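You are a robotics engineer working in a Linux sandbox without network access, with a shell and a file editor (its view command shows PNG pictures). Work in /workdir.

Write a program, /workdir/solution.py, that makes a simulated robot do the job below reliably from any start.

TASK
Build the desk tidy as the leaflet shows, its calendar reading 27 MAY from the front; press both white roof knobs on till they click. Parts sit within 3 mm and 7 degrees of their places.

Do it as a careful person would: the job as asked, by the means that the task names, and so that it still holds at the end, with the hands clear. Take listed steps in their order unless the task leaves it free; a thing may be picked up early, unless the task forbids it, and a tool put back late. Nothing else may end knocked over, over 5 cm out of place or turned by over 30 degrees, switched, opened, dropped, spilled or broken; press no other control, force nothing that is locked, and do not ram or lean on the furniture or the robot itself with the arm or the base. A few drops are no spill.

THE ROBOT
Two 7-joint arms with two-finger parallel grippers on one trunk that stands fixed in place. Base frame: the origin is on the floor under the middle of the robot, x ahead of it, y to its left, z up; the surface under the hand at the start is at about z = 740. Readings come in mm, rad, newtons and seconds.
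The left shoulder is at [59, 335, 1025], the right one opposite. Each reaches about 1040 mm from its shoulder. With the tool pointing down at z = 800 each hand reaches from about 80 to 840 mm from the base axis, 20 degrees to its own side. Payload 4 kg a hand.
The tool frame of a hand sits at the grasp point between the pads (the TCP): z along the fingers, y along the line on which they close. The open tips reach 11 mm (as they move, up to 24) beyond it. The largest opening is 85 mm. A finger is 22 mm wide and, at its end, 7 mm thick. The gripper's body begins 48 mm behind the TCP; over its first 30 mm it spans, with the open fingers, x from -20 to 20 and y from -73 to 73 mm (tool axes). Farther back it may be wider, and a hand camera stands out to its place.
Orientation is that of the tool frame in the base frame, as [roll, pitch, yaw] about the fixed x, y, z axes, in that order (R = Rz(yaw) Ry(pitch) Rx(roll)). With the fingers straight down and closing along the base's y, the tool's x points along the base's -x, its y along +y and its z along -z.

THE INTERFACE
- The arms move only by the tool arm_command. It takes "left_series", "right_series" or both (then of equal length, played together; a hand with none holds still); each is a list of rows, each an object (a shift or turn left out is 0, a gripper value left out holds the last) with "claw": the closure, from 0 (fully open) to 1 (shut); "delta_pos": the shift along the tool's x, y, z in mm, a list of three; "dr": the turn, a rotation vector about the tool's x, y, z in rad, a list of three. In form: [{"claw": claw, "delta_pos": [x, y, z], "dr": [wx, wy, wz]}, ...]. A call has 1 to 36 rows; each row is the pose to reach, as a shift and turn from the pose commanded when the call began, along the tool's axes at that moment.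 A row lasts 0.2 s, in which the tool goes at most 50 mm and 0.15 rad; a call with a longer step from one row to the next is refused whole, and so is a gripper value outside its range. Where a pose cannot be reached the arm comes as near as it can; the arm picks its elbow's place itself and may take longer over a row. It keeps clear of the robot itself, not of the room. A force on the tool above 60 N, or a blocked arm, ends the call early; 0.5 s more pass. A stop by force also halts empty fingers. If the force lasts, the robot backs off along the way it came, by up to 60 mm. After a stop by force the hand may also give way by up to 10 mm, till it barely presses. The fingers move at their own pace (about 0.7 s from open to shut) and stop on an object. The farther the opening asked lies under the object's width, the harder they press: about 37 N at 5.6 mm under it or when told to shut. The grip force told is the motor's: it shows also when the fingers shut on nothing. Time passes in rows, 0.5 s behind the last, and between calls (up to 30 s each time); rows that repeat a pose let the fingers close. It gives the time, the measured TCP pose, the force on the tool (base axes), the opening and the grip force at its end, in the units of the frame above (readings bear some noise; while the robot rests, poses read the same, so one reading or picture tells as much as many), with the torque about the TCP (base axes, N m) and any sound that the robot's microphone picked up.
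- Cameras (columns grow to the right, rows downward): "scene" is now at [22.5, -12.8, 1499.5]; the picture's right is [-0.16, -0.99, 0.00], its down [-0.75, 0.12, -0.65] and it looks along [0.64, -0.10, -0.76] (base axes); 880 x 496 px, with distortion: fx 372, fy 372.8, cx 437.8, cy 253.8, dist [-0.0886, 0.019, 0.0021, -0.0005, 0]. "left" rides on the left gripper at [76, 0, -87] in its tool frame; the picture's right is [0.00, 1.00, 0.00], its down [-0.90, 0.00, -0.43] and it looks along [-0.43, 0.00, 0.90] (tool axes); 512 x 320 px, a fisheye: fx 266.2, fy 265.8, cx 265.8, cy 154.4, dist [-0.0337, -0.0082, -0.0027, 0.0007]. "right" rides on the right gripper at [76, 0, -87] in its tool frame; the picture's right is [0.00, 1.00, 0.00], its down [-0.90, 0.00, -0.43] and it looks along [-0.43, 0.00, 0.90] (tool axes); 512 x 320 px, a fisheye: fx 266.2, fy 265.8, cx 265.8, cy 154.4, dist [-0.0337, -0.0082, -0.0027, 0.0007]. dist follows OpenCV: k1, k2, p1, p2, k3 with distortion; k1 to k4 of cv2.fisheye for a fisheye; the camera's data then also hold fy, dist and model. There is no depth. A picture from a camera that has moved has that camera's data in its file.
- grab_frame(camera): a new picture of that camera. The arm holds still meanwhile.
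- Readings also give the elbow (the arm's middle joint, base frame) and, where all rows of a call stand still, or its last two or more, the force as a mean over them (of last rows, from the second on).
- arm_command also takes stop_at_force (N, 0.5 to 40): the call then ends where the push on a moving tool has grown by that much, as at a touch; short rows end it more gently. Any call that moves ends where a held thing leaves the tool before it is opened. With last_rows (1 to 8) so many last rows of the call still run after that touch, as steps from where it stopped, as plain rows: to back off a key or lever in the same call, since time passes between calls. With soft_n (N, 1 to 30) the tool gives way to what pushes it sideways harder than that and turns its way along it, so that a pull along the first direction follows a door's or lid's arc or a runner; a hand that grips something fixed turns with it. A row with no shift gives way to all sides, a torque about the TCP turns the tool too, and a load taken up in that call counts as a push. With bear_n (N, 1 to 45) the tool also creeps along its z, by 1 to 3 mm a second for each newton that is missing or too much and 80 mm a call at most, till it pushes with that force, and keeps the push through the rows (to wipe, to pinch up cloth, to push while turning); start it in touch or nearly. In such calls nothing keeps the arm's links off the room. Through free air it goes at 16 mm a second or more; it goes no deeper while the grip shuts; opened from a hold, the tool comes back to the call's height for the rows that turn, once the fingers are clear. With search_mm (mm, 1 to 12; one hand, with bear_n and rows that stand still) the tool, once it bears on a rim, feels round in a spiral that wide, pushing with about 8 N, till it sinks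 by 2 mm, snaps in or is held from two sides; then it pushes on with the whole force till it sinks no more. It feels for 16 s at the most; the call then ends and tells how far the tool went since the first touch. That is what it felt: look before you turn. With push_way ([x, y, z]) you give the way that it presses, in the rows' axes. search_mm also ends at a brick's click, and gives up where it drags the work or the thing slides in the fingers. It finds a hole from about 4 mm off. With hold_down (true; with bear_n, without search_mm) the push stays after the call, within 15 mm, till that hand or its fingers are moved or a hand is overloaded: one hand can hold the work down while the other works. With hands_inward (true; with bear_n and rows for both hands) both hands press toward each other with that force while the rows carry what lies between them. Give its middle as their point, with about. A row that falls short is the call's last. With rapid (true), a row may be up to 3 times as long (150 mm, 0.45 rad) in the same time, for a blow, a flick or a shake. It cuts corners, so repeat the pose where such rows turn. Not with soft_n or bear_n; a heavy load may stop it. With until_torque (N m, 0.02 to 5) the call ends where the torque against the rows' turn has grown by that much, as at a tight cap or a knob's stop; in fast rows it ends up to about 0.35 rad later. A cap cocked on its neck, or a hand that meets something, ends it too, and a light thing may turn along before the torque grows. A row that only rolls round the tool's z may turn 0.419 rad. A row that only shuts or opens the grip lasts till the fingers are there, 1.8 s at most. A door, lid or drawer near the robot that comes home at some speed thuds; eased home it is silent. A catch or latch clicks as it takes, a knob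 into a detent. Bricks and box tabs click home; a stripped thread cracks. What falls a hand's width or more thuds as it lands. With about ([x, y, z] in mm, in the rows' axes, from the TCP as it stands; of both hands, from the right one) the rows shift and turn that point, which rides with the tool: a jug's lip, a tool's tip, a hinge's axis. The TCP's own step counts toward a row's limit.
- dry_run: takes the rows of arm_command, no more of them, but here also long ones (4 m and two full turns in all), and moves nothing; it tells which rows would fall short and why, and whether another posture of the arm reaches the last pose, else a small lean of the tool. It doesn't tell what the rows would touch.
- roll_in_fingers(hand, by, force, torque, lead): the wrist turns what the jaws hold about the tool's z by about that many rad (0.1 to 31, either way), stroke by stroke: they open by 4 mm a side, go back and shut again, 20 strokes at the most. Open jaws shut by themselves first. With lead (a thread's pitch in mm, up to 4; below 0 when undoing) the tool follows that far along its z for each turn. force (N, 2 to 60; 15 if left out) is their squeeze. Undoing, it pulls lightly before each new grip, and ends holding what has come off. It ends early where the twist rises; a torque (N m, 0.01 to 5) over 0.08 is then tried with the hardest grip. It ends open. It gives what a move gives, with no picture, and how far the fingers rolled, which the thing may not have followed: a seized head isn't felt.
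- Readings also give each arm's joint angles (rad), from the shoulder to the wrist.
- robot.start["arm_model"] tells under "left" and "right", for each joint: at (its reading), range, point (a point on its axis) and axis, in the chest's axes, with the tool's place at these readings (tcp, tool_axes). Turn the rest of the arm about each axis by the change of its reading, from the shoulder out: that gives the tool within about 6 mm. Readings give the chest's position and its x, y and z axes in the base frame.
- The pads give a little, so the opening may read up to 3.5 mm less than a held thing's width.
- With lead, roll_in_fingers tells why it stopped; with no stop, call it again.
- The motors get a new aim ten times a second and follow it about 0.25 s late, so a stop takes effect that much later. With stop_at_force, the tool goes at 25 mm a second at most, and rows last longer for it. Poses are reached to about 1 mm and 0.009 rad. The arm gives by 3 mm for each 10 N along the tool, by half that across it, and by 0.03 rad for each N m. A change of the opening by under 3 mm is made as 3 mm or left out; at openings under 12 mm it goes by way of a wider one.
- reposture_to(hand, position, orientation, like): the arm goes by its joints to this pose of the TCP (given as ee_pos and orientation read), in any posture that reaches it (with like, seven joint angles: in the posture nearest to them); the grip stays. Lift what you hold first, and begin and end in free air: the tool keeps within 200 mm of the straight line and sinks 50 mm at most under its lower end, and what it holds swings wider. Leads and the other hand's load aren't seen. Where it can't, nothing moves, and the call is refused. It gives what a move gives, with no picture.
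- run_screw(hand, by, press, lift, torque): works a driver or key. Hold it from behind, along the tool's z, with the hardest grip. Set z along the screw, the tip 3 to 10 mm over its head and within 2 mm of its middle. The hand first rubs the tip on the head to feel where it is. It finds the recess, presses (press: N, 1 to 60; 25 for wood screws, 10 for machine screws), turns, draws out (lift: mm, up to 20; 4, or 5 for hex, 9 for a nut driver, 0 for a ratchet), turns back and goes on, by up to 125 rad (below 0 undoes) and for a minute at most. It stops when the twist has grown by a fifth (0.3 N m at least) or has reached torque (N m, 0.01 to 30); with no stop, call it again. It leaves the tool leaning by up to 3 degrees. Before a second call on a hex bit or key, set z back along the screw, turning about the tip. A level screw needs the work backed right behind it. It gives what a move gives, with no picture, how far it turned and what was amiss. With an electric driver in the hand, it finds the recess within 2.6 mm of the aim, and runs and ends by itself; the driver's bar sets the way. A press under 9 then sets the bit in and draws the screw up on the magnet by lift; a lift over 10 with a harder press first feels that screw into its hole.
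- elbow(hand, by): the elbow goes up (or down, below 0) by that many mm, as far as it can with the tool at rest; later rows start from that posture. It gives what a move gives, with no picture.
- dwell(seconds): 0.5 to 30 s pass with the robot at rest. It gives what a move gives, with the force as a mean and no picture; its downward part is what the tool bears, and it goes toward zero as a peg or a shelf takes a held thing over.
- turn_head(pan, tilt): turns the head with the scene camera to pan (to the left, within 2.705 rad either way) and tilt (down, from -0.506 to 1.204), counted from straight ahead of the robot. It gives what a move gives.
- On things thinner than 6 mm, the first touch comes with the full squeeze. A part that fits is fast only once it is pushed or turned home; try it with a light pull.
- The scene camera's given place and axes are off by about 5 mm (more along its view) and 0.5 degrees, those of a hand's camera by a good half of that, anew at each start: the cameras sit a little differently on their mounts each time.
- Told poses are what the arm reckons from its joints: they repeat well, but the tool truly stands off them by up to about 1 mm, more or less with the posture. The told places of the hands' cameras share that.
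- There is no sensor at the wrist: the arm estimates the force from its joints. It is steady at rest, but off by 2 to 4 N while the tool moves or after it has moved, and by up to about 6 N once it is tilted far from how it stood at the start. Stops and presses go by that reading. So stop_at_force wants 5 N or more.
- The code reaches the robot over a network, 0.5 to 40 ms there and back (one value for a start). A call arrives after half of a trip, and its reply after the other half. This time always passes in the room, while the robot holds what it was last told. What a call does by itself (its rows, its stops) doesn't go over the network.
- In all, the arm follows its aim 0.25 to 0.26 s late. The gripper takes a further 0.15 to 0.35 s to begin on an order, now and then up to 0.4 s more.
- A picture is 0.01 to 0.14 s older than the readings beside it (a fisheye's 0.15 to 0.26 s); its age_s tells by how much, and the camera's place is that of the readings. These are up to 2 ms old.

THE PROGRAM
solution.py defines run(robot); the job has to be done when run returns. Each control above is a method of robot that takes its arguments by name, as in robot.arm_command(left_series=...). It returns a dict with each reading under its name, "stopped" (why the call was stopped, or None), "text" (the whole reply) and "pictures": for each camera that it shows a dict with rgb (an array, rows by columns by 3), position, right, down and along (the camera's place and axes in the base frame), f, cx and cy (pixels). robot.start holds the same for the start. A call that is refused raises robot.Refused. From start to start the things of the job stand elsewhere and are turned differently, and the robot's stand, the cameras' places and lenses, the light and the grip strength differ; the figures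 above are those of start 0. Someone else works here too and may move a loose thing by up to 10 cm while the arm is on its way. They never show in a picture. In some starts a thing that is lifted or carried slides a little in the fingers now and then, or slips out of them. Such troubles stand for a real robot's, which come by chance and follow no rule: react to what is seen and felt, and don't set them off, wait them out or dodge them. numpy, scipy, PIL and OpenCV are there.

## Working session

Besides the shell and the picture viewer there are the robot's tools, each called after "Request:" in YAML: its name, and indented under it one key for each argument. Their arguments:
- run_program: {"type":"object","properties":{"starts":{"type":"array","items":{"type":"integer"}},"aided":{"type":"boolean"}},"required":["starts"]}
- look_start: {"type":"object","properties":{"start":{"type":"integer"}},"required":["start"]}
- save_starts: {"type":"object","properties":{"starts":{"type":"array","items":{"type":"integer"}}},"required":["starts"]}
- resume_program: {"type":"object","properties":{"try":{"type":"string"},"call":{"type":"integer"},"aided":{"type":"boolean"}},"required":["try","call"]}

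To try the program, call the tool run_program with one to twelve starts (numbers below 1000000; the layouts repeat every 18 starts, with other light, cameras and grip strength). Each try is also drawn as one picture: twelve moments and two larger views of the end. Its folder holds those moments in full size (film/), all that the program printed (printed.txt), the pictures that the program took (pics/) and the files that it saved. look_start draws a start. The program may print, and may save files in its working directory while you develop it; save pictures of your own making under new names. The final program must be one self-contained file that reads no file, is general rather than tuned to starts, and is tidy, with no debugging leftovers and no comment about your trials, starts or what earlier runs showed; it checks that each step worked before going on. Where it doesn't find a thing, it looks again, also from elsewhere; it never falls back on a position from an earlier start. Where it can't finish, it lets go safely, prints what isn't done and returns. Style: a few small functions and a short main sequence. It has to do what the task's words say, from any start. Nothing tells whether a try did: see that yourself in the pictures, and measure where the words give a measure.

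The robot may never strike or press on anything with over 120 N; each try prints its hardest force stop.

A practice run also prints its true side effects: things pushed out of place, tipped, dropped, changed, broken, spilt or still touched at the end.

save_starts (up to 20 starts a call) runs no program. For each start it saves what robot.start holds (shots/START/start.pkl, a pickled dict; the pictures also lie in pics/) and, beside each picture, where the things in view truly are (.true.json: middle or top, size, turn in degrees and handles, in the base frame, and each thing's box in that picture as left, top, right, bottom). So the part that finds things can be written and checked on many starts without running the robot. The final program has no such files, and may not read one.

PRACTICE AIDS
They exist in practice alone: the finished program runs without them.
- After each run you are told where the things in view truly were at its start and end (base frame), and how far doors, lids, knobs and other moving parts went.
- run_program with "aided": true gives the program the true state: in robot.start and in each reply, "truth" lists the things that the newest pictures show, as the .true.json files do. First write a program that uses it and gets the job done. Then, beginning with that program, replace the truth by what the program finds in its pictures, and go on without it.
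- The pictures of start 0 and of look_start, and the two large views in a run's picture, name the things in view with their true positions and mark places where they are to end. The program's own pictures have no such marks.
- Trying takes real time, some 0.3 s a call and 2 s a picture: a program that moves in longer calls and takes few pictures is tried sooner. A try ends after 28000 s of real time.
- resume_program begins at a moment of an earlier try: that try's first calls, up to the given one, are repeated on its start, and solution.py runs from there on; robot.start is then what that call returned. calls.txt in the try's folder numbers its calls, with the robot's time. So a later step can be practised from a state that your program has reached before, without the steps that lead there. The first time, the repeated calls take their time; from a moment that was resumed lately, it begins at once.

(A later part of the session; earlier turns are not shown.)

```bash
cd /workdir/dev; cat src/70_job.py
```

```text
# ---------------------------------------------------------------- handling

# The shifts by which a part that meets a rim is tried again, and the opening at which the fingers roll a knob.
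FEELERS = [(0, 0)] * 2 + [(r * np.cos(a), r * np.sin(a))
                          for r, n in ((0.8, 4), (1.4, 6)) for a in np.arange(n) * 2 * np.pi / n]
RAILS = 6


def hand_room(desk, T, gap):
    """How far the hand has to rise from T to be free of everything, open or shut."""
    return max(desk.headroom(gripper(width), T, gap=gap) for width in (0, 40, OPEN))


def take_hold(arm, start, T, opening, width):
    """Comes in from start to round a part and shuts the fingers; tells whether they hold something that wide."""
    arm.move(start, start, width=opening)
    if arm.move(T, step=5, stop_at_force=10):
        arm.grip(0)
        NOTE("grip", width, arm.width)
        if max(width - 4, 1) < arm.width < width + 2:
            return True
    NOTE("missed", arm.stop, arm.T[2, 3] - T[2, 3])
    arm.grip(opening)
    arm.move(start)
    return False


def attach(arm, part, grip, T):
    """Notes that a part is in the hand, which was sent to T for this grip; the pads have squared it up."""
    miss = twist(inv(arm.T) @ T) * [1, 0, 1, 0, 1, 0]
    part.parent, part.local = arm, pose(miss[:3], miss[3:]) @ inv(grip.T)
    arm.held, arm.span = part, grip.width


def swing_round(desk, part):
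    """Turns the roof on its rails between the open fingers, so that a hand that leans far out can grip it."""
    options, level = [], pose([*part.middle[:2], part.middle[2] - 3], Z * heading(part.T))
    for arm, way, grip in itertools.product(desk.arms, (DEG, -DEG), grips(1.7 * Z, Y, OPEN, (25, 35, 45))):
        tools = np.array([turned(level, a * way) @ grip.T for a in range(32, 81, 8)])
        options.append((sweep_cost(desk, arm, tools, OPEN, part) + 5 * grip.cost, arm, way, tools))
    cost, arm, way, tools = min(options, key=lambda o: o[0])
    if cost < np.inf:
        NOTE("swing", arm.name, cost, way / DEG, np.degrees(np.arccos(-tools[0][2, 2])))
        desk.travel(arm, raised(tools[0], 45), OPEN)
        if arm.move(tools[0], step=5, stop_at_force=10) and arm.move(*tools, step=5, stop_at_force=12):
            part.T = turned(part.T, 38 * way)
        NOTE("swung", arm.stop, arm.force)
        arm.move(raised(arm.aim, 45))
    return cost < np.inf


def draw_out(desk, part):
    """Moves a part to where it has more room and is nearer: pushed from behind, or else drawn under a finger tip."""
    part.tried["touch"] += 1
    manners = (False, True) if part.tried["touch"] % 3 else (True, False)
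    for on_top, shift in itertools.product(manners, slides(desk, part)[:12]):
        for arm, T in touches(desk, part, -Z if on_top else unit(shift), shift):
            NOTE("draw", part.name, arm.name, on_top, shift, np.degrees(np.arccos(-T[2, 2])))
            desk.travel(arm, arm.lifted(T, T[2, 3] + hand_room(desk, T, 10)), 0)
            if arm.move(T, step=5, stop_at_force=10):
                if on_top:
                    arm.drag(shift)
                else:
                    arm.move(pose(shift) @ T, step=5, stop_at_force=12)
                part.T = pose((arm.T - T)[:3, 3] * [1, 1, 0]) @ part.T
            NOTE("drawn", (arm.T - T)[:3, 3], arm.force, arm.stop)
            arm.move(raised(arm.aim, hand_room(desk, arm.aim, 10)), step=10)
            return


def pick_up(desk, part, views):
    """Looks once more at a part that was found in the views, grips it and lifts it; gives the planned step."""
    step = plan(desk, part)
    if not step:
        if not (is_nearly_in(desk, part) or part.shape is ROOF and swing_round(desk, part)):
            draw_out(desk, part)
        raise Mishap("there is no way to grip it as it lies")
    arm, T, before = step.arm, step.take @ step.grip.T, part.T
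    desk.travel(arm, arm.lifted(T, T[2, 3] + hand_room(desk, T, 15)), OPEN)
    seen = settle(desk, [desk.look(arm), *views], part, [part.T])
    if misfit(part.T, before) > 12 or not (seen or part.racked):
        raise Mishap("it is not as it was")
    T, rise = part.T @ inv(before) @ T, desk.lift(part)
    if not take_hold(arm, arm.lifted(T, max(arm.aim[2, 3], T[2, 3])), T, step.opening, step.grip.width):
        raise Mishap("the fingers missed it")
    attach(arm, part, step.grip, T)
    if arm.move(raised(T, 12), step=6):
        arm.move(raised(T, rise), step=20)
    if part.shape is KNOB and part.goes > 1 and arm.width < step.grip.width - 0.15:
        part.askew = True
        raise Mishap("it is gripped by its flats, so it was not on its foot")
    return step


def measure_held(desk, arm, views):
    """Fits the held part's pose in the fingers, which leave it free only along their pads."""
    part, pads = arm.held, aimed(15 * Z, Y, Z)
    views = [view.seen_from(view.hands[desk.arms.index(arm)].T @ pads) for view in views]
    T = inv(pads) @ part.local
    if part.shape is KNOB:
        slid, leeway = [pose(Y * by) @ T for by in (3, -3)], [0.15, 2, 0.3, 0, 0, 0]
    else:
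        starts = [spin(Z, a * DEG) @ T for a in range(-24, 25, 4)]
        slid, leeway = [search(views[0], [Body(part.shape)], starts, 14)[0][1]], [2, 2, 0.3, 0.004, 0.004, 0.04]
    tries = [(T, STILL, 0.1), (T, leeway, 0.05), *((U, leeway, 0) for U in slid)]
    results = [refine(views, part.shape, U, np.eye(4), free) for U, free, _ in tries]
    best = results[np.argmax([result.edges + trust for result, (_, _, trust) in zip(results, tries)])]
    NOTE("held", np.round([r.edges for r in results], 2), best.hue, twist(best.T @ inv(T)) / [1, 1, 1, DEG, DEG, DEG])
    part.local = pads @ best.T


def post_watcher(desk, arm, lowest):
    """Brings the other hand to where it sees the held part from the side, out of the way down to a tool pose."""
    part, watcher = Body(arm.held.shape, arm.held.T), desk.other(arm)
    hands = [Body(gripper(OPEN), T) for T in between(raised(arm.T, 100), lowest, 5)]
    choices = desk.viewpoints(watcher, part, min(170 + part.shape.size.max() / 1.5, 235), keep_off=hands)
    if not any(desk.reaches(watcher, T) for T in itertools.islice(choices, 4)):
        desk.park(watcher)


def side_views(desk, arm):
    """The other hand's view of the tidy, if it is watching, brought into line with what this hand has measured."""
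    watcher, tidy = desk.other(arm), desk.tidy()
    if watcher.aim is watcher.rest:
        return []
    view = desk.look(watcher)
    view.camera = copy.copy(watcher.camera)
    fit([view], tidy, {view.camera: [1.5] * 3 + [0.004] * 3}, desk.things(*tidy))
    return [view]


def hand_over(desk, part, step):
    """Passes the held part to the other hand; gives that hand's step."""
    giver, (taker, grip, opening) = step.arm, step.then[:3]
    desk.travel(giver, step.leave @ inv(part.local))
    post_watcher(desk, giver, giver.aim)
    views = [desk.look(taker), desk.look(giver)]
    measure_held(desk, giver, views)
    desk.travel(taker, part.T @ grip.T @ pose(-Z * BACK_OFF), OPEN)
    measure_held(desk, giver, [desk.look(taker), desk.look(giver)])
    T = part.T @ grip.T
    if not take_hold(taker, T @ pose(-Z * BACK_OFF), T, opening, grip.width):
        raise Mishap("the other hand missed it")
    giver.release()
    attach(taker, part, grip, T)
    giver.grip(min(step.grip.width + 16, OPEN))
    giver.move(giver.aim @ pose(-Z * BACK_OFF), step=15)
    return step.then


def let_go(desk, arm, width):
    """Opens the fingers and takes the hand up and away."""
    arm.move(arm.T)
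    arm.release()
    arm.grip(min(width, OPEN))
    arm.move(raised(arm.aim, hand_room(desk, arm.aim, 12)), step=15)


def lay_down(desk, arm, place):
    """Lays the held part on the table."""
    part = arm.held
    desk.travel(arm, raised(place @ inv(part.local), desk.headroom(part.shape, place) + 20))
    measure_held(desk, arm, [desk.look(arm)])
    T = place @ inv(part.local)
    if arm.move(raised(T, 10), step=5, stop_at_force=10):
        arm.feel(raised(T, -0.5), force=7)
    let_go(desk, arm, arm.span + 16)
    part.T = raised(place, TABLE_TOP - put(place, part.shape.frame)[:, 2].min())


def lift_clear(desk, arm):
    """Raises the hand straight up till it and its load are free."""
    rise = max(desk.headroom(body.shape, body.T) for body in arm.bodies(arm.T))
    arm.move(raised(arm.aim, rise), step=5, stop_at_force=20)


def put_away(desk, arm):
    """Lays a held part that cannot be set in on a free spot, as flat as the grip allows."""
    part, options = arm.held, []
    lift_clear(desk, arm)
    middle = part.local @ pose(part.shape.middle)
    eighths = range(0, 360, 45)
    for at, *angles in itertools.product(free_spots(desk, part), eighths, range(125, 181, 11), eighths):
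        T = pose(turn=Rotation.from_euler("ZYZ", angles, True).as_matrix())
        T = pose(at - (T @ middle)[:3, 3]) @ T
        rise = TABLE_TOP + 1 - min(put(body.T, body.shape.hull)[:, 2].min() for body in arm.bodies(T))
        options.append((rise / 3 + arm.strain(raised(T, rise)) + arm.strain(raised(T, rise + 80)), raised(T, rise)))
    lay_down(desk, arm, min(options, key=lambda o: o[0])[1] @ part.local)


def lower(desk, arm, part, aside):
    """Lifts the held part off any rim, levels it, and leads it down its way, a little aside, till it touches."""
    goal, end = desk.goal(part) @ pose([*aside, 0]), part.way[-1]
    now, foot = inv(goal) @ part.T, part.shape.corners[::2]
    rise = 2.5 + np.ptp(put(now, foot)[:, 2]) * (part.shape is not KNOB)
    way = [W for W in part.way if W[2, 3] < now[2, 3] + rise] or [end]
    over = pose([*way[0][:2, 3], now[2, 3] + rise], way[0][:3, :3])
    arm.move(raised(arm.aim, rise), goal @ over @ inv(part.local), step=5)
    arm.feel(*(goal @ W @ inv(part.local) for W in [*way, raised(end, 0 if end[2, 3] else -2)]))
    NOTE("lower", tuple(aside), height_over(desk, part), arm.force, arm.stop)


def height_over(desk, part):
    """How far a part is above the end of its way."""
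    return (inv(desk.goal(part)) @ part.T)[2, 3] - part.way[-1][2, 3]


def is_down(desk, part):
    return height_over(desk, part) < (4.5 if part.shape is KNOB else 3.2)


def measure_both(desk, arm, views):
    """Measures the tidy and the held part, with a new picture from each hand."""
    views.append(desk.look(arm))
    measure_tidy(desk, views[-3:])
    measure_held(desk, arm, side_views(desk, arm) + views[-1:])


def line_up(desk, arm, part):
    """Brings the held part to just over its place; gives the views taken on the way."""
    def over(height):
        return raised(desk.goal(part) @ part.way[0] @ inv(part.local), height)

    mouth = desk.headroom(part.shape, desk.goal(part) @ part.way[0], gap=3.5)
    desk.travel(arm, over(mouth + 32))
    views = desk.stereo(arm)
    check_tidy(desk, views)
    arm.move(over(mouth + 32), over(mouth + 14), step=15)
    if part.shape is not KNOB:
        post_watcher(desk, arm, over(0))
    for _ in range(3):
        measure_both(desk, arm, views)
        if misfit(arm.T, over(mouth + 14)) < 4:
            break
        arm.move(over(mouth + 14), step=5)
    return views


def set_in(desk, arm, part):
    """Sets the held part in its place. Where it meets a rim, it is measured again and tried a little to the side."""
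    def has_swung():
        return apart(hold, part.local)[1] > 15 * DEG

    views = line_up(desk, arm, part)
    hold = part.local
    for aside in FEELERS:
        lower(desk, arm, part, aside)
        if not is_down(desk, part):
            measure_both(desk, arm, views)
        if is_down(desk, part) or has_swung():
            break
    if not is_down(desk, part):
        part.askew = part.shape is KNOB
        (put_away if part.askew or has_swung() else lift_clear)(desk, arm)
        raise Mishap("it does not go in")
    if part.shape is KNOB:
        arm.press(34)
        NOTE("pressed", (inv(desk.goal(part)) @ part.T)[:3, 3], arm.force, arm.stop)
    let_go(desk, arm, let_go_width(arm.span))
    part.T = desk.goal(part) @ pose(part.way[-1][:3, 3] * [1, 1, 0])


def poke_from(desk, frame, at):
    """Brings a hand, shut and upright, over a point in a frame; gives the arm and the pose with the tips there."""
    options = [(arm, frame @ aimed(at + Z * tip_reach(0), -Z, way * Y)) for arm in desk.arms for way in (1, -1)]
    costs = [arm.strain(T) + arm.strain(raised(T, 90)) + arm.detour(T) + 3 * (arm.aim is arm.rest)
             for arm, T in options]
    if min(costs) == np.inf:
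        raise Mishap("it is out of reach")
    arm, T = options[np.argmin(costs)]
    desk.travel(arm, raised(T, hand_room(desk, T, 10)), 0)
    return arm, T


def push_home(desk, part):
    """Pushes a part to the back with the shut fingers."""
    goal = desk.goal(part)
    part.tried["push"] += 1
    short = min(put(inv(goal) @ part.T, part.shape.corners)[:, 1].min() - part.shape.lo[1], 0) - 6
    tips = [0, part.shape.lo[1] - (14.5 if part.shape is DRAWER else 6.7) + short, part.shape.lo[2] + part.push]
    arm, start = poke_from(desk, goal, tips)
    above, end = arm.aim, pose((0.6 - short) * goal[:3, 1]) @ start
    if arm.move(start, step=5, stop_at_force=10):
        arm.feel(end, force=8)
    NOTE("push", (inv(end) @ arm.T)[:3, 3], arm.stop)
    part.T = pose(goal[:3, 1] * min((arm.T - end)[:3, 3] @ goal[:3, 1] + 1, 0)) @ goal
    arm.move(pose(-5 * goal[:3, 1]) @ arm.aim, above, step=15)


def press_home(desk, part, clicks):
    """Presses a knob with the shut fingers, unless it has clicked already; tells whether it is home."""
    if desk.clicks == clicks:
        arm, T = poke_from(desk, desk.goal(part), KNOB.radius * Z)
        above = arm.aim
        arm.move(raised(T, 5), step=5, stop_at_force=10)
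        arm.press(40)
        NOTE("poked", (inv(T) @ arm.T)[:3, 3], arm.force, arm.stop)
        arm.move(above, step=15)
    if desk.clicks == clicks:
        return examine(desk, part)
    part.T = desk.base.T @ part.place
    return sits_well(desk, part)


def strokes(desk, part, hole):
    """Ways to roll a knob onto its foot between the finger tips' inner edges, each (cost, arm, start, end)."""
    height = np.sqrt(KNOB.radius ** 2 - RAILS ** 2 / 4)
    centre = np.r_[part.middle[:2], desk.floor(part.middle) + KNOB.radius]
    for arm, bearing, flip in itertools.product(desk.arms, range(0, 360, 10), (1, -1)):
        ahead, aside = spin(Z, bearing * DEG)[:3, :2].T
        angle = np.pi - np.arctan2(hole @ ahead, hole[2]) - 0.2
        lead = ahead * min(height * angle / 2, 10)
        start = aimed(centre + Z * (height + tip_reach(RAILS) - 3) - lead, -Z, flip * aside)
        end = pose(ahead * (KNOB.radius + height) * angle) @ start
        cost = arm.strain(np.array([start, end, raised(start, 60)])).sum() + arm.detour(start) / 3 + 3 * angle
        if abs(hole @ aside) < 0.15 and cost < np.inf:
            track = [Body(KNOB, pose(centre + ahead * way + Z)) for way in (15, 30)]
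            hands = [Body(gripper(RAILS), T) for T in between(start, end, 4) + [start]]
            if (desk.room(hands, part) > 3 and desk.room(track, part, desk.mat) > 4.5
                    and desk.floor(track[-1].middle) == desk.floor(centre)):
                yield cost, arm, start, end


def on_its_foot(desk, part, views):
    """Tells whether a knob stands with its hole down. If not, it is rolled over, or taken up for want of room.

    One that is known to lie askew, though its hole does not show, is rolled half a turn to bring the hole up.
    """
    hole = hole_in([*views, *views_of(desk, part, 150, 3 * (part.goes > 1))], part.middle)
    if hole[2] < -0.8 and not part.askew:
        return True
    stroke = min(strokes(desk, part, Z if hole[2] < -0.8 else hole), key=lambda stroke: stroke[0], default=None)
    if stroke and part.middle[2] < desk.floor(part.middle) + 12:
        _, arm, start, end = stroke
        desk.travel(arm, raised(start, hand_room(desk, start, 10)), RAILS)
        if arm.move(start, step=3, stop_at_force=15):
            arm.move(end, end, step=3, stop_at_force=15)
        NOTE("rolled", arm.force, arm.stop, arm.width)
        part.T, part.askew = pose(0.53 * (end - start)[:3, 3]) @ part.T, False
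        arm.move(raised(arm.aim, hand_room(desk, arm.aim, 10)), step=5)
    else:
        pick_up(desk, part, views)
    return False


def offset(desk, part):
    """How a part is shifted and turned from its place."""
    place = desk.base.T @ part.place
    part.T = min((part.T @ S for S in part.same), key=lambda T: apart(T, place)[1])
    return twist(inv(place) @ part.T) * ([1, 1, 1.5, 0, 0, 0] if part.shape is KNOB else 1)


def is_within(desk, part, distance, degrees):
    off = offset(desk, part)
    return np.linalg.norm(off[:3]) < distance and np.linalg.norm(off[3:]) < degrees * DEG


def is_nearly_in(desk, part):
    return is_within(desk, part, 8, 10)


def count_as_set(desk, part):
    """From now on the part moves with the base. Slotted parts are where their slots hold them."""
    off = offset(desk, part) * ([1, 1, 0, 0, 0, 1] if part.on or part.shape.size[:2].min() > 12 else 0)
    part.parent, part.seat = desk.base, part.place @ pose(off[:3], off[3:])
    part.local = part.seat


def level_out(desk, part, views):
    """Takes a half hidden part to rest level near its place, if the views bear that out better."""
    level, others = Body(part.shape, desk.goal(part)), desk.things(part)
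    edges = share(fit(views, [level], {level: [0.1, 0.1, 0.01, 1e-4, 1e-4, 0.003]}, others))
    NOTE("level", edges, twist(inv(desk.base.T @ part.place) @ level.T) / [1, 1, 1, DEG, DEG, DEG])
    if edges > max(share(fit(views, [part], {part: STILL}, others, (1.5,))) - 0.1, 0.45):
        part.T = level.T


def sits_well(desk, part, views=()):
    """Whether a part, as measured in the views, is in its place and needs no more pushing; if so it counts as set."""
    if part.push and is_nearly_in(desk, part) and not is_within(desk, part, 2.6, 5):
        level_out(desk, part, views)
    if is_within(desk, part, 2.6, 5) and not (part.push and part.tried["push"] < 3 and stands_out(desk, part)):
        count_as_set(desk, part)
    return part.placed


def stands_out(desk, part):
    """Whether a part only wants pushing home: a knob down its peg, another part to the back."""
    x, y, z, *turn = offset(desk, part)
    if part.shape is KNOB:
        return np.hypot(x, y) < 4 and abs(z) < 8
    return part.push and -45 < y < -1.5 and np.all(np.abs([x, z, *turn]) < [4, 2.5, 0.08, 0.08, 0.3])


def examine(desk, part):
    """Measures the tidy, and in it a part that was just let go; tells whether that was seen sitting well."""
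    arm = min(desk.arms, key=lambda arm: np.linalg.norm((arm.T[:3, 3] - part.middle)[:2]))
    above = arm.lifted(arm.aim, arm.aim[2, 3] + hand_room(desk, arm.aim, 25))
    arm.move(above, above, width=OPEN)
    views = desk.stereo(arm) if desk.other(arm).aim is desk.other(arm).rest else [desk.look(arm)]
    before = desk.base.T
    follow_tidy(desk, views)
    views += side_views(desk, arm)
    part.T = desk.base.T @ inv(before) @ part.T
    leeway = [1.5, 1.5, 1.5, *[1e-4 if part.shape is KNOB else 0.02] * 3]
    edges = share(fit(views, [part], {part: leeway}, desk.things(part)))
    if part.prints:
        read_prints(desk, views, part)
    NOTE("SITS", part.name, edges, offset(desk, part) / [1, 1, 1, DEG, DEG, DEG])
    return edges > 0.45 and sits_well(desk, part, views)


def measure_together(desk, part, views):
    """Measures the tidy and a part at it, in the views of the part and in others that show the base well."""
    views = [*views_of(desk, desk.base, 230, 2), *views]
    follow_tidy(desk, views)
    if part.shape is not KNOB:
        settle(desk, views, part, [part.T])


def deliver(desk, part, step):
    """Does with the held part what the step says; tells whether it has been set in."""
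    if step.then:
        step = hand_over(desk, part, step)
    if not step.final:
        return lay_down(desk, step.arm, step.leave)
    part.local = part.local @ inv(step.leave) @ desk.goal(part)
    for last in (False, False, True):
        try:
            set_in(desk, step.arm, part)
            return True
        except Mishap as why:
            if last or not step.arm.held:
                raise
            print(f"{part.name}: {why}; trying again")


def attempt(desk, part):
    """Has one go at a part from wherever it is; tells whether it then sits in its place."""
    for arm in desk.arms:
        if arm.held:
            put_away(desk, arm)
    part.goes += 1
    views, clicks = find(desk, part), desk.clicks
    if is_within(desk, part, 45, 20):
        measure_together(desk, part, views)
    if part.shape is not KNOB and sits_well(desk, part, views):
        return True
    if part.shape is KNOB and not on_its_foot(desk, part, views):
        return False
    if not stands_out(desk, part) and not deliver(desk, part, pick_up(desk, part, views)):
        return False
    if part.shape is KNOB:
        return press_home(desk, part, clicks)
    if part.push and (stands_out(desk, part) or part.way[-1][1, 3] < -2):
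        push_home(desk, part)
    return examine(desk, part)


def persist(desk, name, action, goes):
    """Repeats an action till it tells of success."""
    for _ in range(goes):
        try:
            if action():
                return True
        except (Mishap, desk.robot.Refused) as why:
            NOTE("MISHAP", why)
            print(f"{name}: {why}")
    return False


def install(desk, part):
    if not persist(desk, part.name, lambda: attempt(desk, part), 30 if part.shape is KNOB else 12):
        if part.local is None or part.parent or not is_nearly_in(desk, part):
            raise Trouble(f"the {part.name} would not go in its place")
        print(f"Not done: the {part.name} is a little off its place")
        count_as_set(desk, part)


def bring_round(desk):
    """Slides the tidy by its back wall toward where it faces the robot; tells whether that is all there is to do."""
    wall, route, options = desk.parts["back wall"], np.array(drag_route(desk)), []
    for arm, grip in itertools.product(desk.arms, wall.holds) if len(route) > 5 else ():
        tools = route @ wall.place @ grip.T
        smooth = np.abs(np.diff(arm.posture(tools), axis=0)).max(1) < 0.7
        tools = tools[:np.argmin(np.r_[smooth, False]) + 1]
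        cost = arm.strain(tools).mean() + arm.strain(raised(tools[[0, -1]], 50)).sum() + grip.cost
        if cost < np.inf and desk.room([Body(gripper(22), T) for T in tools[::3]], *desk.tidy()) > 3:
            options.append((cost + 3 * (arm.aim is arm.rest) - 2 * len(tools), arm, grip, tools))
    if not options:
        return True
    cost, arm, grip, tools = min(options, key=lambda o: o[0])
    NOTE("dragging", arm.name, len(tools), len(route), cost)
    desk.travel(arm, raised(tools[0], 40))
    if take_hold(arm, arm.aim, tools[0], 26, grip.width):
        arm.move(*tools, step=10)
        desk.base.T = route[np.argmin([misfit(T, arm.T) for T in tools])]
        arm.grip(26)
        arm.move(raised(arm.aim, 40))
    above = raised(arm.aim, hand_room(desk, arm.aim, 25))
    arm.move(above, above, width=OPEN)
    check_tidy(desk, desk.stereo(arm))


def build(desk):
    for part in desk.parts.values():
        if not part.placed:
            install(desk, part)
            if part.shape is BACK_WALL:
                persist(desk, "base", lambda: bring_round(desk), 5)


def withdraw(desk):
    """Lays down whatever is still held, and takes both hands out of the way."""
    def clear(arm):
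        if arm.held:
            put_away(desk, arm)
        desk.park(arm)
        return True

    for arm in sorted(desk.arms, key=lambda arm: arm.held is not None):
        persist(desk, f"{arm.name} arm", lambda: clear(arm), 4)


def take_stock(desk):
    """Finds the kit with the head's camera, and puts that right by what the hands' cameras see of the base."""
    missed = []
    for pan in (-0.05, 0.15, -0.25) * 2:
        view = overview(desk, pan)
        if find_furniture(desk, view, missed):
            find_loose(desk, view)
            rough = desk.base.T
            if all(calibrate(desk, arm) for arm in desk.arms):
                return correct_survey(desk, (desk.base.T - rough)[:3, 3] * [1, 1, 0])
            missed.append(rough)
    raise Trouble("the kit is not to be found")


def run(robot):
    desk = Desk(robot)
    try:
        take_stock(desk)
        build(desk)
    except Exception as why:
        NOTE("CRASH", why)
        print("Stopped:", why)
        print("Not done:", ", ".join(part.name for part in desk.parts.values() if not part.placed))
    withdraw(desk)
```

```bash
cd /workdir/dev; cat src/30_arm.py; cat src/15_kit.py; cat src/17_parts.py
```

```text
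# ---------------------------------------------------------------- the arms

UPPER_ARM, FOREARM, HAND = 420.8, 314.3, 309.5
JOINT_LOW = np.array([-2.9, -1.9, -3.0, 0.16, -1.75, -1.95, -2.8])
JOINT_HIGH = np.array([2.9, 1.9, 3.0, 2.42, 1.75, 1.95, 2.8])
OPEN = 85
BACK_OFF = 70
LINKS = [Shape([], blunt=[(-50, 50, -50, 50, -40, length + 40, None)]) for length in (UPPER_ARM, FOREARM)]


class Arm:
    """One arm with its gripper and camera."""

    def __init__(self, robot, name):
        self.robot, self.name = robot, name
        self.side = 1 if name == "left" else -1
        self.signs = np.array([-self.side, 1, self.side, 1, self.side, 1, self.side])
        self.shoulder = np.array(robot.start["chest position"]) + [60, 330 * self.side, 0]
        self.rest = aimed([210, 410 * self.side, 1050], -Z, -Y)
        self.clicks = 0
        self.read(robot.start)
        self.aim, self.held, self.span = self.T, None, 0
        self.mount = inv(self.T) @ picture_pose(robot.start["pictures"][name])
        self.camera = Camera()

    def read(self, reply):
        turn = Rotation.from_euler("xyz", reply[self.name + "_orientation"]).as_matrix()
        self.T = pose(reply[self.name + "_ee_pos"], turn)
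        self.q = np.array(reply[self.name + "_joint angles"]) * self.signs
        self.width = reply[self.name + "_grip_width"]
        self.force = np.array(reply[self.name + "_contact_force"])
        self.stop, self.reply = reply.get("stopped"), reply
        self.clicks += any(sound in str(reply.get("heard")) for sound in ("click", "snap"))

    def posture(self, T):
        """Joint angles with the elbow up for one pose or many; NaN where they would near a limit or the head."""
        wrist = T[..., :3, 3] - HAND * T[..., :3, 2]
        d = wrist - self.shoulder
        span = np.linalg.norm(d, axis=-1)
        bend = np.arccos(np.clip((span ** 2 - UPPER_ARM ** 2 - FOREARM ** 2) / (2 * UPPER_ARM * FOREARM), -1, 1))
        lean = np.arccos(d[..., 2] / span) - np.arctan2(FOREARM * np.sin(bend), UPPER_ARM + FOREARM * np.cos(bend))
        swing = np.arctan2(d[..., 1], d[..., 0])
        forearm = Rotation.from_euler("ZY", np.c_[swing.ravel(), np.ravel(lean + bend)]).inv().as_matrix()
        M = forearm.reshape(T[..., :3, :3].shape) @ T[..., :3, :3] * [-1, -1, 1]
        s = np.where(M[..., 0, 2] > 0, 1, -1)
        q = np.stack([swing, lean, 0 * s, bend, np.arctan2(s * M[..., 1, 2], s * M[..., 0, 2]),
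                      s * np.arccos(np.clip(M[..., 2, 2], -1, 1)), np.arctan2(s * M[..., 2, 1], -s * M[..., 2, 0])], -1)
        ok = ((q > JOINT_LOW) & (q < JOINT_HIGH)).all(-1) & (np.abs(q[..., 5]) > 0.25)
        ok &= np.hypot(wrist[..., 0] + 60, wrist[..., 1]) > 140
        return np.where(ok[..., None], q, np.nan)

    def chain(self, q):
        """The poses of the upper arm, the forearm and the tool at joint angles q."""
        upper = pose(self.shoulder) @ spin(Z, q[0]) @ spin(Y, q[1]) @ spin(Z, q[2])
        fore = upper @ pose(Z * UPPER_ARM, Y * q[3])
        return upper, fore, fore @ pose(Z * FOREARM, Z * q[4]) @ spin(Y, q[5]) @ pose(Z * HAND, Z * (q[6] + np.pi))

    def strain(self, T):
        """How awkward poses are for this arm; infinite where they are out of reach."""
        bend, roll, pitch, twirl = np.moveaxis(self.posture(T)[..., 3:], -1, 0)
        over = [0.3 - bend, 0.6 - bend, bend - 2.1, abs(roll) - 0.6, 0.7 - pitch, pitch - 1.7, abs(twirl) - 1.9]
        cost = np.maximum(np.stack(over, -1), 0) @ [20, 4, 3, 1, 2, 4, 1] + 0.1 * abs(twirl)
        return np.nan_to_num(cost, nan=np.inf, posinf=np.inf)

    def detour(self, T):
        """The largest joint turn from here to each pose."""
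        return np.nan_to_num(np.abs(self.posture(T) - self.q).max(-1))

    def lifted(self, T, height):
        """The pose raised to a height, and shifted toward the shoulder or away if it must be."""
        inward = unit((self.shoulder - T[:3, 3]) * [1, 1, 0])
        tries = [pose(inward * d + Z * (height - T[2, 3])) @ T for d in (0, 30, -30, 60, -60, 100, 150)]
        return next((U for U in tries if self.strain(U) < np.inf), T)

    def bodies(self, T, width=None):
        """The hand and what it holds, with the tool at T."""
        hand = Body(gripper(round(self.width if width is None else width)), T)
        return [hand, Body(self.held.shape, T @ self.held.local)] if self.held else [hand]

    def limbs(self, q, width=None):
        """The whole arm at joint angles q."""
        *links, tool = self.chain(q)
        return [*map(Body, LINKS, links), *self.bodies(tool, width)]

    def jump(self, T, q=None, splits=3):
        """Goes by the joints, through free air; a way that the robot refuses is taken in halves."""
        q = self.posture(T) if q is None else q
        try:
            self.read(self.robot.reposture_to(hand=self.name, position=T[:3, 3].tolist(),
                                              orientation=Rotation.from_matrix(T[:3, :3]).as_euler("xyz").tolist(),
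                                              like=(q * self.signs).tolist()))
        except self.robot.Refused:
            if not splits:
                raise Mishap(f"the {self.name} arm finds no way") from None
            half = (self.q + q) / 2
            self.jump(self.chain(half)[2], half, splits - 1)
            return self.jump(T, q, splits - 1)
        self.aim = self.T if self.stop else T
        self.check_hold()
        if self.stop:
            raise Mishap(f"the {self.name} arm was stopped")

    def move(self, *poses, step=30.0, width=None, **options):
        """Goes straight from pose to pose; returns whether the last one was reached without a stop."""
        path = [self.aim]
        for T in poses:
            distance, angle = apart(path[-1], T)
            path += between(path[-1], T, int(max(distance / step, angle / min(0.1, step / 80))) + 1)
        claw = {} if width is None else {"claw": float(np.clip(1 - width / OPEN, 0, 1))}
        for i in range(0, len(path) - 1, 36):
            leg = path[i:i + 37]
            shifts = [twist(inv(self.aim) @ T).tolist() for T in leg[1:]]
            rows = [{"delta_pos": d[:3], "dr": d[3:], **claw} for d in shifts]
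            self.read(self.robot.arm_command(**{self.name + "_series": rows}, **options))
            if "out of reach" in self.reply["text"] and misfit(self.T, leg[-1]) > 4:
                self.stop = self.stop or "out of reach"
            if self.stop:
                line = [T for A, B in zip(leg, leg[1:]) for T in between(A, B, 20)]
                self.aim = min(line, key=lambda T: np.linalg.norm(T[:3] - self.T[:3]))
                self.aim = self.aim if apart(self.aim, self.T)[0] < 3 else self.T
                break
            self.aim = leg[-1]
        self.check_hold()
        return not self.stop

    def feel(self, *poses, force=10):
        """Goes slowly, and stops at a touch."""
        return self.move(*poses, step=2.5, stop_at_force=force)

    def press(self, force):
        """Presses straight down till it bears with a force."""
        self.move(raised(self.aim, -32), step=1.6, stop_at_force=force)

    def drag(self, shift):
        """Goes down till it touches, and then sideways while it bears down lightly."""
        self.feel(raised(self.aim, -14), force=7)
        self.move(self.aim, self.aim, pose(shift) @ self.aim, step=4, bear_n=10, push_way=(-self.aim[2, :3]).tolist())
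        self.aim = self.T

    def check_hold(self):
        """Notices the loss of the held part, which is then looked for under the hand."""
        part = self.held
        if part and ("left the tool" in (self.stop or "") or self.width < max(self.span - 4, 1)):
            self.release()
            part.local, part.lost_at = None, part.middle
            raise Mishap("it slipped out of the fingers")

    def release(self):
        part, self.held = self.held, None
        part.parent, part.local = None, part.T

    def grip(self, width):
        self.move(self.aim, width=width)


# ---------------------------------------------------------------- the kit
# A part's frame lies as in the finished tidy: x to the right seen from the front, y to the back, z up.

def gap(u):
    return u - 3.25, u + 3.25


def tall_wall(side):
    """The ledge is on the face that looks to the middle of the tidy."""
    ledge = (*sorted((-3 * side, -8.5 * side)), -38, 21.5, 0, 26, "wood")
    return Shape([(-3, 3, -38, 38, 0, 84, "purple"), (-3, 3, -15, 9, -8, 0, "purple"), ledge],
                 [(-4, 4, *gap(-25), 45, 85), (-4, 4, *gap(25), -1, 35)], [(-2.3, 2.3, -11.3, -6.7, 84, 100, "wood")])


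def flower():
    hearts = [put(spin(Y, k * np.pi / 3), 10 * Z) + 24 * Z for k in range(6)]
    petals = np.vstack([ring(heart, Y, 6.7, 18) for heart in hearts])
    outer = (np.linalg.norm(petals[:, None, :3] - hearts, axis=2).min(1) > 6.6) & (petals[:, 2] > 12.5)
    face = np.vstack([petals[outer & (np.linalg.norm(petals[:, :3] - 24 * Z, axis=1) > 10)], ring(24 * Z, Y, 5.3)])
    return Shape([(-13, 13, -3, 3, 0, 7.5, "orange"), (-9, 9, -3, 3, -6, 0, "orange")], (),
                 [(-6, 6, -3, 3, 7.5, 37, "orange"), (-15.2, 15.2, -3, 3, 16, 32, "orange")],
                 [face + [0, y, 0, 0, 0, 0] for y in (-3, 3)])


def bar(colour):
    return Shape([(-36, 36, -6, 6, -6, 6, colour)])


def cube(colour):
    return Shape([(-18, 18, -18, 18, -18, 18, colour)])


BASE = Shape([(-130, 130, -46, 46, -13, 0, "wood")],
             [*both((*gap(40.5), -16.3, 8.2, -9, 1)), *both((*gap(108.5), -16.3, 8.2, -9, 1)),
              *both((42.3, 72.8, *gap(24), -9, 1))])
BACK_WALL = Shape([(-123.5, 123.5, -3, 3, 0, 70, "wood"), *both((42.5, 72.5, -3, 3, -8, 0, "wood"))],
                  [c for x, z in ((40.5, 35), (74.5, 52), (108.5, 35)) for c in both((*gap(x), -4, 4, z, 71))])
END_WALL = Shape([(-3, 3, -38, 38, 0, 70, "teal"), (-3, 3, -15, 9, -8, 0, "teal")],
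                 [(-4, 4, *gap(-25), 45, 71), (-4, 4, *gap(25), -1, 35)])
DIVIDER = Shape([(-3, 3, -38, 38, 0, 70, "yellow")], [(-4, 4, *gap(y), -1, 52) for y in (-25, 25)])
FRONT_PANEL = Shape([(-43, 43, -3, 3, 45, 70, "pink"), (-36.7, 43, -3, 3, 0, 45, "pink")],
                    [(*gap(28), -4, 4, -1, 45), (*gap(-6), -4, 4, 52, 71)])
DRAWER = Shape([(-31.5, 31.5, -28.5, -24.6, 0, 24, "pink"), (-31.5, 31.5, 25, 28.5, 0, 24, "wood"),
                *both((28, 31.5, -24.6, 25, 0, 24, "wood")), (-28, 28, -24.6, 25, 0, 3.8, "wood")],
               blunt=[(-6, 6, -39.5, -28.5, 6, 18, None)], rim=0)
SHELF = Shape([(-37, 37, -29.5, 29.5, 0, 6, "wood"), (-25, 25, 8.5, 14.4, 6, 34, "wood")])
ROOF = Shape([(-52, 52, -29, 29, 0, 6, "wood")], [(-9.2, 9.2, *gap(0), -1, 7)],
             curves=[ring([x, 0, z], Z, 2.7, 8) for x in (-40.5, 40.5) for z in (0, 6)])
KNOB = Ball(8.35, 7.3, "white")

TABLE_TOP = 740.0
TABLE = Shape([(-400, 400, -605, 605, -25, 0, "table")], step=25)
WALLS = Shape([(400, 900, -1100, 1100, -100, 1200, None), (-900, 900, -1100, -605, -100, 1200, None)])
LEAFLET = Shape([(0, 2, -215, 215, 0, 308, "paper")], step=12)
MAT = Shape([(-131, 131, -135, 135, 0, 6, "dark")], step=8)
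STAND = Shape([(-126, 126, -28, 28, -12, 0, "dark")], step=8)
RACK = Shape([(-136, 136, -126, 48, -12, 0, "dark")], step=8)


# Printed marks as bitmaps: digits of 16 x 24 dots a mm apart, words of 48 x 12 dots 2/3 mm apart.
MARKS = {
    "0": "01800ff01ff83ffc7c3c781e781ef81ef81ef81ef81ff81ff81ff81ff81ff81ef81ef81e783e7c3c3ffc3ff80ff003c0",
    "1": "01c007e00fe03fe07fe073e001e001e001e001e001e001e001e001e001e001e003e003e003f03ffe7fff7fff7fff7fff",
    "2": "000007f01ffc3ffe7c3e781e301f001e001e003e007e00fc01f803f007e00fc01f803f007e00ff00ffffffffffffffff",
    "3": "03c01ff83ffc7ffe7c3e781e001e001e003e00fc03f803f803fc007e003f001f301f781ff83f7fff7ffe3ffc1ff80000",
    "4": "00000078007c00fc01fc03fc03fc077c0e3c0e3c1c3c3c3c783c703cf03cf87effffffffffff00fe007e003e003e003c",
    "6": "00000ff01ff83ffc7c3c781c7800f000f000f3f0fff8fffcfc3ef81ef81ef01ff01ff81e781e7c3e3ffc1ffc0ff00180",
    "7": "ffffffffffffffff001f003e003c007c00f800f001f001e003e003c007c007c007800f800f800f800f800f800f800f80",
    "8": "07e01ff83ffc7c3e781e781e781e781e3c3c3ffc0ff00ff03ffc7c3e781ef81ff81ff81ff81f781e7c3e3ffc1ff807e0",
    "MAY": "00000020000001e1c070030001e3e0ff9f8003fff1ff3f8003fffffe3f0003fffffe3f00"
           "03fffffe3e0003ffffff3c0001ffffff3c0001ffff9e3c0001ff7f0c3c00001c0e000800",
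    "JUNE": "07800ce0c7fc07cc1cf0effc03dc1cf8ef1801dc1cf8ef0001dc1cfcef0001dc1cffeffc"
            "01dc1cffeffc01dc1ce7ef00018c1ce7ef003f8f38e3ef803f87f8c3effe1e03e001c7fc",
    "JULY": "00c003c0081001ff07e01c3801ff07f01ef001ff87f00ff001ff87f007e001ff87f007c0"
            "01ff87f803c001ff8ff803c007fffffe03c00ff7fffe07c00fe3fffe07c00fc1f8f86180"}


def printed(text, depth, normal, up=Z):
    """A printed face: its pose on the part and its marks at two dots a mm."""
    rows, scale = (24, 2) if len(text) == 1 else (12, 4 / 3)
    dots = np.unpackbits(np.frombuffer(bytes.fromhex(MARKS[text]), np.uint8)).reshape(rows, -1)
    marks = np.pad(cv2.resize(dots.astype(np.float32), None, fx=scale, fy=scale), 3)
    return aimed(depth * normal, normal, up), cv2.GaussianBlur(marks, (0, 0), 1)


Grip = namedtuple("Grip", "T width cost")


def grips(at, across, width, tilts=(0, 15, 30, 42), up=Z, play=11.0, cost=0.0):
    """Grips in a part's frame that close along across and reach down to at, leaning by each tilt either way."""
    found = []
    for tilt in sorted({side * t * DEG for t in tilts for side in (1, -1)}):
        back, rise = put(spin(across, tilt), up), 11 * np.sin(tilt)
        tips = at + abs(rise) * up - np.clip(rise, -play, play) * np.cross(across, up)
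        found += [Grip(aimed(tips + back * tip_reach(width), -back, flip * across), width, cost + tilt ** 2)
                  for flip in (1, -1)]
    return found


@lru_cache
def spare_grips(shape):
    """Grips across a shape from each of its six sides: in the middle and near the ends, deep and less deep."""
    solid = Shape([(*box, None) for box, colour in zip(shape.boxes, shape.colours) if colour])
    found = []
    for up, across in itertools.product([*AXES, *-AXES], AXES):
        if abs(up @ across) > 0.5:
            continue
        side = np.cross(across, up)
        s, a, h = (solid.frame @ np.c_[side, across, up]).T
        end = np.ptp(s) / 2 - 12
        for off in (0, -end, end) if end > 15 else (0,):
            at = (s.min() + s.max()) / 2 + off
            near, deepest = abs(s - at) < 11, h.min() + 1.5
            for height in {max(h[near].max() - depth, deepest) for depth in (17, 33 * (len(shape.boxes) > 1) or 17)}:
                span = a[near & (h > height + 1)]
                if np.ptp(span) < 80:
                    tips = side * at + up * height + across * (span.min() + span.max()) / 2
                    found += grips(tips, across, np.ptp(span), (0, 20, 35, 45, 55), up, max(end + 4 - abs(off), 3),
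                                   0.5 + abs(off) / 30 + np.ptp(span) / 80)
    return found


ONE_WAY = [np.eye(4)]
TWO_WAYS = [np.eye(4), spin(Z, np.pi)]
BAR_WAYS = [S for S in CUBE_WAYS if S[0, 0]]
ALL_ROUND = [spin(Z, a * DEG) for a in range(0, 360, 30)]
SIDES = [("left", -1), ("right", 1)]


class Part(Body):
    """A piece of the kit, and how it goes into the tidy.

    place is its pose there, same lists the turns of it that are as good, and holds the grips to set it with.
    way lists the poses, from its place, that it is led through; at the last one it is let go. With a push,
    it is then pushed home at that height. It is lined up with the part named in on, or else with the base.
    """

    def __init__(self, name, shape, place, holds, same=ONE_WAY, way=ONE_WAY, push=None, on=None, prints=()):
        super().__init__(shape)
        self.name, self.place, self.same, self.way, self.push, self.on = name, place, same, way, push, on
        self.holds = [hold._replace(T=S @ hold.T) for S in (same if len(same) > 2 else ONE_WAY) for hold in holds]
        self.prints, self.home, self.seat, self.lost_at, self.tried = prints, None, None, None, Counter()
        self.goes, self.askew = 0, False

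    @property
    def grips(self):
        return self.holds + (spare_grips(self.shape) if len(self.shape.sharp) else [])

    @property
    def placed(self):
        return self.seat is not None

    @property
    def racked(self):
        return self.is_racked(self.T)

    def is_racked(self, T):
        """Whether it would stand, at this pose, in the holder that it came in."""
        return self.home is not None and misfit(T, self.home) < 30


def rolled(x, z, angle, edge):
    """A shift, and a roll about the bottom edge at x = edge that lifts the other one."""
    return pose([x + edge, 0, z], Y * angle * DEG * np.sign(edge)) @ pose(-X * edge)


def frame_parts():
    """The walls, panels and dividers, which slot into the base and into each other."""
    wall_holds = [g for x in (0, -57, 57) for g in grips([x, 0, 54], Y, 6, (0, 15, 30, 40, 50), cost=abs(x) / 30)]
    panel_holds = grips([-6, 0, 52], Y, 6, (0, 15)) + grips([-6, 0, 58], Y, 6, (0, 15, 30), cost=1)
    divider_holds = grips(53 * Z, X, 6) + grips(58 * Z, X, 6, cost=1)
    return [
        Part("back wall", BACK_WALL, pose(24 * Y), wall_holds, TWO_WAYS),
        *(Part(f"{n} tall wall", tall_wall(s), pose([40.5 * s, -1, 0]), grips(64 * Z, X, 6)) for n, s in SIDES),
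        *(Part(f"{n} end wall", END_WALL, pose([108.5 * s, -1, 0]), grips(52 * Z, X, 6)) for n, s in SIDES),
        *(Part(f"{n} front panel", FRONT_PANEL, pose([80.5 * s, -26, 0], Z * np.pi * (s < 0)), panel_holds)
          for n, s in SIDES),
        *(Part(f"{n} divider", DIVIDER, pose([74.5 * s, -1, 0]), divider_holds, TWO_WAYS) for n, s in SIDES)]


def bay_parts():
    """The drawer, the shelf and the month bars, which come down in front of their places and are pushed back."""
    past_ledges = [rolled(2, 28, 7, -31.5), rolled(2, 22, 7, -31.5), rolled(-0.8, 22, 7, -31.5),
                   pose([-0.8, 0, 22]), pose([0, 0, 15]), pose()]
    return [
        Part("drawer", DRAWER, pose(-8.5 * Y), grips([0, -17.5, 4], X, 63, (15, 25, 35), play=0),
             way=[pose(-28 * Y) @ W for W in past_ledges], push=1.5),
        Part("shelf", SHELF, pose([0, -9, 26]), grips([0, 11.45, 19], Y, 5.9, (0,)),
             way=[pose([0, -6, 42], 20 * DEG * Y) @ pose(-3 * Z), pose([0, -6, 38]), pose([0, -6, 0])], push=1.5),
        Part("green bar", bar("green"), pose([0, -6.5, 38]), grips(Z * -4, Y, 12, (0, 15)), BAR_WAYS,
             way=[pose(-21 * Y)], push=5.5, on="shelf"),
        Part("blue bar", bar("blue"), pose([0, -18.5, 38]), grips(Z * -0.3, Y, 12, (0, 15)), BAR_WAYS,
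             way=[pose(-12.5 * Y)], push=5.5, on="shelf"),
        Part("white bar", bar("white"), pose([0, -30.5, 38]), grips(Z * 1.5, Y, 12, (0,)),
             way=[pose([0, -2.5, 5])], push=5.5, on="shelf",
             prints=[printed("MAY", 6, -Y), printed("JUNE", 6, Z, Y), printed("JULY", 6, Y)])]


def top_parts():
    """The day cubes, the roof, its knobs and the flower."""
    cube_holds = grips(Z * 2, Y, 36, (0, 15))
    roof_holds = grips(Z * -4, Y, 58, (0, 15, 30)) + grips(Z * 1.5, Y, 58, (0, 15), cost=1.5)
    knob_holds = grips(-5.8 * Z, Y, 16.7, (0, 15, 30, 42, 50, 55, 58))
    return [
        Part("pink cube", cube("pink"), pose([-18.5, -19, 62]), cube_holds, on="shelf",
             way=[pose([4, -1, 50]), pose([4, -1, 4]), pose([-0.3, -1, 4]), pose([-0.3, -1, 0])],
             prints=[printed("2", 18, -Y), printed("0", 18, Z, Y), printed("1", 18, -X), printed("3", 18, X),
                     printed("4", 18, Y)]),
        Part("cream cube", cube("cream"), pose([18.5, -19, 62]), cube_holds, on="shelf", way=[pose([0, -1, 0])],
             prints=[printed("7", 18, -Y), printed("6", 18, Z, Y), printed("0", 18, -X), printed("1", 18, X),
                     printed("2", 18, Y), printed("8", 18, -Z, -Y)]),
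        Part("roof", ROOF, pose([0, -10, 84]), roof_holds, TWO_WAYS),
        *(Part(f"{n} knob", KNOB, pose([40.5 * s, -10, 97.3]), knob_holds, ALL_ROUND, on="roof") for n, s in SIDES),
        Part("flower", flower(), pose([0, -10, 90]), grips(20 * Z, Y, 6), TWO_WAYS, on="roof")]


def kit():
    """The parts in the order of the leaflet."""
    return frame_parts() + bay_parts() + top_parts()


# How the flat parts come packed in their rack.
RACKED = {"left end wall": pose([-110, 0, 0]), "left divider": pose([-66, 0, -8]), "left tall wall": pose([-22, 0, 0]),
          "right end wall": pose([22, 0, 0]), "right divider": pose([66, 0, -8]), "right tall wall": pose([110, 0, 0]),
          "left front panel": pose([-79.2, -92, -8], Z * np.pi), "right front panel": pose([20.9, -92, -8]),
          "flower": pose([105, -92, 0])}
```

```bash
cd /workdir/runs/035_start621; ls; cat printed.txt; sed -n 255,345p calls.txt | cut -c1-260
```

```text
calls.txt
film
film.png
pics
printed.txt
solution.py
left tall wall: it slipped out of the fingers
left tall wall: it slipped out of the fingers
left end wall: it does not go in; trying again
left end wall: the tidy is no longer where it was; trying again
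left end wall: the tidy is no longer where it was
left end wall: the left arm was stopped
left end wall: the left arm was stopped
left end wall: it slipped out of the fingers
left end wall: the tidy is no longer where it was; trying again
left end wall: the tidy is no longer where it was; trying again
left end wall: the tidy is no longer where it was
left end wall: the left arm was stopped
left end wall: the tidy is no longer where it was; trying again
left end wall: the tidy is no longer where it was; trying again
left end wall: the tidy is no longer where it was
Stopped: the left end wall is not to be found
Not done: left end wall, right end wall, left front panel, right front panel, left divider, right divider, drawer, shelf, green bar, blue bar, white bar, pink cube, cream cube, roof, left knob, right knob, flower
255 440.6 s grab_frame
256 441.8 s arm_command
257 443.3 s arm_command
258 444.3 s dwell
259 444.3 s grab_frame
260 445.5 s dwell
261 445.5 s grab_frame
262 446.6 s arm_command
263 448.1 s arm_command
264 449.1 s dwell
265 449.1 s grab_frame
266 450.3 s dwell
267 450.3 s grab_frame
268 451.4 s arm_command
269 452.8 s arm_command
270 453.8 s dwell
271 453.8 s grab_frame
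272 454.9 s dwell
273 454.9 s grab_frame
274 456.2 s arm_command
275 457.9 s arm_command
276 458.9 s dwell
277 458.9 s grab_frame
278 460.1 s dwell
279 460.1 s grab_frame
280 461.2 s arm_command
281 462.7 s arm_command
282 463.7 s dwell
283 463.7 s grab_frame
284 464.9 s dwell
285 464.9 s grab_frame
286 466.0 s arm_command
287 467.4 s arm_command
288 468.4 s dwell
289 468.4 s grab_frame
290 469.6 s dwell
291 469.6 s grab_frame
292 470.8 s arm_command
293 472.3 s arm_command
294 473.3 s dwell
295 473.3 s grab_frame
296 474.5 s dwell
297 474.5 s grab_frame
298 475.6 s arm_command
299 477.2 s arm_command
300 478.2 s dwell
301 478.2 s grab_frame
302 479.4 s dwell
303 479.4 s grab_frame
304 480.8 s arm_command
305 482.4 s arm_command
306 483.4 s dwell
307 483.5 s grab_frame
308 484.7 s dwell
309 484.7 s grab_frame
310 485.7 s arm_command
311 487.1 s arm_command
312 488.1 s dwell
313 488.1 s grab_frame
314 489.3 s dwell
315 489.3 s grab_frame
316 492.9 s arm_command
317 499.2 s reposture_to
318 500.0 s reposture_to
319 501.0 s dwell
320 501.0 s grab_frame
321 501.9 s arm_command
322 502.9 s dwell
323 502.9 s grab_frame
324 507.3 s reposture_to
325 508.3 s turn_head
326 508.3 s grab_frame
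327 516.7 s reposture_to
328 517.7 s dwell
329 517.7 s grab_frame
330 518.6 s arm_command
331 519.6 s dwell
332 519.6 s grab_frame
333 523.9 s reposture_to
334 525.0 s turn_head
335 525.0 s grab_frame
336 529.5 s arm_command
337 536.0 s reposture_to
338 536.8 s arm_command
339 538.1 s reposture_to
340 538.9 s arm_command
341 540.4 s reposture_to
342 542.0 s arm_command
343 544.1 s reposture_to
344 545.1 s dwell
345 545.1 s grab_frame
```

```bash
cd /workdir/runs/035_start621; sed -n 195,262p calls.txt | cut -c1-100 | tr '\n' ';'; echo; ls pics | head -5; ls pics | grep png | sed -n 60,130p | tr '\n' ' '; cat /workdir/dev/sheet.py
```

```text
195 359.3 s dwell;196 359.3 s grab_frame;197 361.1 s arm_command;198 364.9 s reposture_to;199 365.9 s dwell;200 365.9 s grab_frame;201 367.1 s dwell;202 367.1 s grab_frame;203 368.2 s arm_command;204 375.9 s arm_command;205 376.8 s arm_command;206 377.5 s arm_command;207 378.8 s arm_command;208 380.2 s arm_command;209 381.6 s arm_command;210 382.6 s dwell;211 382.6 s grab_frame;212 383.7 s dwell;213 383.7 s grab_frame;214 387.5 s reposture_to;215 391.0 s reposture_to;216 392.0 s dwell;217 392.0 s grab_frame;218 392.9 s arm_command;219 393.9 s dwell;220 393.9 s grab_frame;221 398.0 s reposture_to;222 399.0 s dwell;223 399.0 s grab_frame;224 400.0 s arm_command;225 401.9 s arm_command;226 403.2 s arm_command;227 404.3 s arm_command;228 405.6 s arm_command;229 407.0 s reposture_to;230 409.2 s reposture_to;231 410.1 s reposture_to;232 411.1 s dwell;233 411.1 s grab_frame;234 412.0 s arm_command;235 413.0 s dwell;236 413.0 s grab_frame;237 414.9 s arm_command;238 421.4 s reposture_to;239 422.4 s dwell;240 422.4 s grab_frame;241 423.7 s dwell;242 423.7 s grab_frame;243 424.8 s arm_command;244 432.5 s arm_command;245 433.4 s arm_command;246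 434.4 s dwell;247 434.4 s grab_frame;248 435.6 s dwell;249 435.6 s grab_frame;250 436.9 s arm_command;251 438.4 s arm_command;252 439.4 s dwell;253 439.4 s grab_frame;254 440.6 s dwell;255 440.6 s grab_frame;256 441.8 s arm_command;257 443.3 s arm_command;258 444.3 s dwell;259 444.3 s grab_frame;260 445.5 s dwell;261 445.5 s grab_frame;262 446.6 s arm_command;
000_left.json
000_left.png
000_right.json
000_right.png
000_scene.json
258_left.png 268_left.png 272_left.png 276_left.png 278_right.png 284_left.png 286_right.png 290_left.png 292_right.png 296_left.png 298_right.png 302_left.png 304_right.png 308_left.png 310_right.png 315_left.png 317_right.png 321_left.png 323_right.png 327_left.png 329_right.png 333_left.png 335_right.png 339_left.png 341_right.png 346_left.png 348_right.png 352_left.png 354_right.png 359_left.png 362_left.png 366_scene.png 369_left.png 372_left.png 375_scene.png 385_left.png 388_left.png 392_left.png 395_left.png 398_left.png 401_left.png 411_left.png 414_left.png 417_scene.png 420_left.png 423_left.png 426_scene.png 429_left.png 432_left.png 435_scene.png 441_left.png 449_left.png 452_left.png 456_left.png 459_left.png 462_left.png 465_left.png 468_left.png 471_left.png 475_left.png 478_left.png 481_left.png 484_left.png 487_left.png 492_right.png 501_right.png 504_right.png 508_scene.png 511_right.png 514_right.png 518_scene.png import sys,cv2,glob,numpy as np
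d=sys.argv[1]; a,b=int(sys.argv[2]),int(sys.argv[3]); step=int(sys.argv[4]) if len(sys.argv)>4 else 1
fs=[f for f in sorted(glob.glob(f'/workdir/runs/{d}/pics/*.png'),key=lambda f:int(f.split('/')[-1].split('_')[0])) if a<=int(f.split('/')[-1].split('_')[0])<=b][::step][:12]
ims=[cv2.putText(cv2.resize(cv2.imread(f),(512,320)),f.split('/')[-1][:-4],(5,20),0,.7,(0,0,255),2) for f in fs]
ims+=[ims[0]*0]*(-len(ims)%3)
cv2.imwrite('/tmp/a.png',np.vstack([np.hstack(ims[i:i+3]) for i in range(0,len(ims),3)]))
```

```bash
cd /workdir; rm -f /tmp/a.png; python dev/sheet.py 035_start621 258 304
```

```text
(no output)
```

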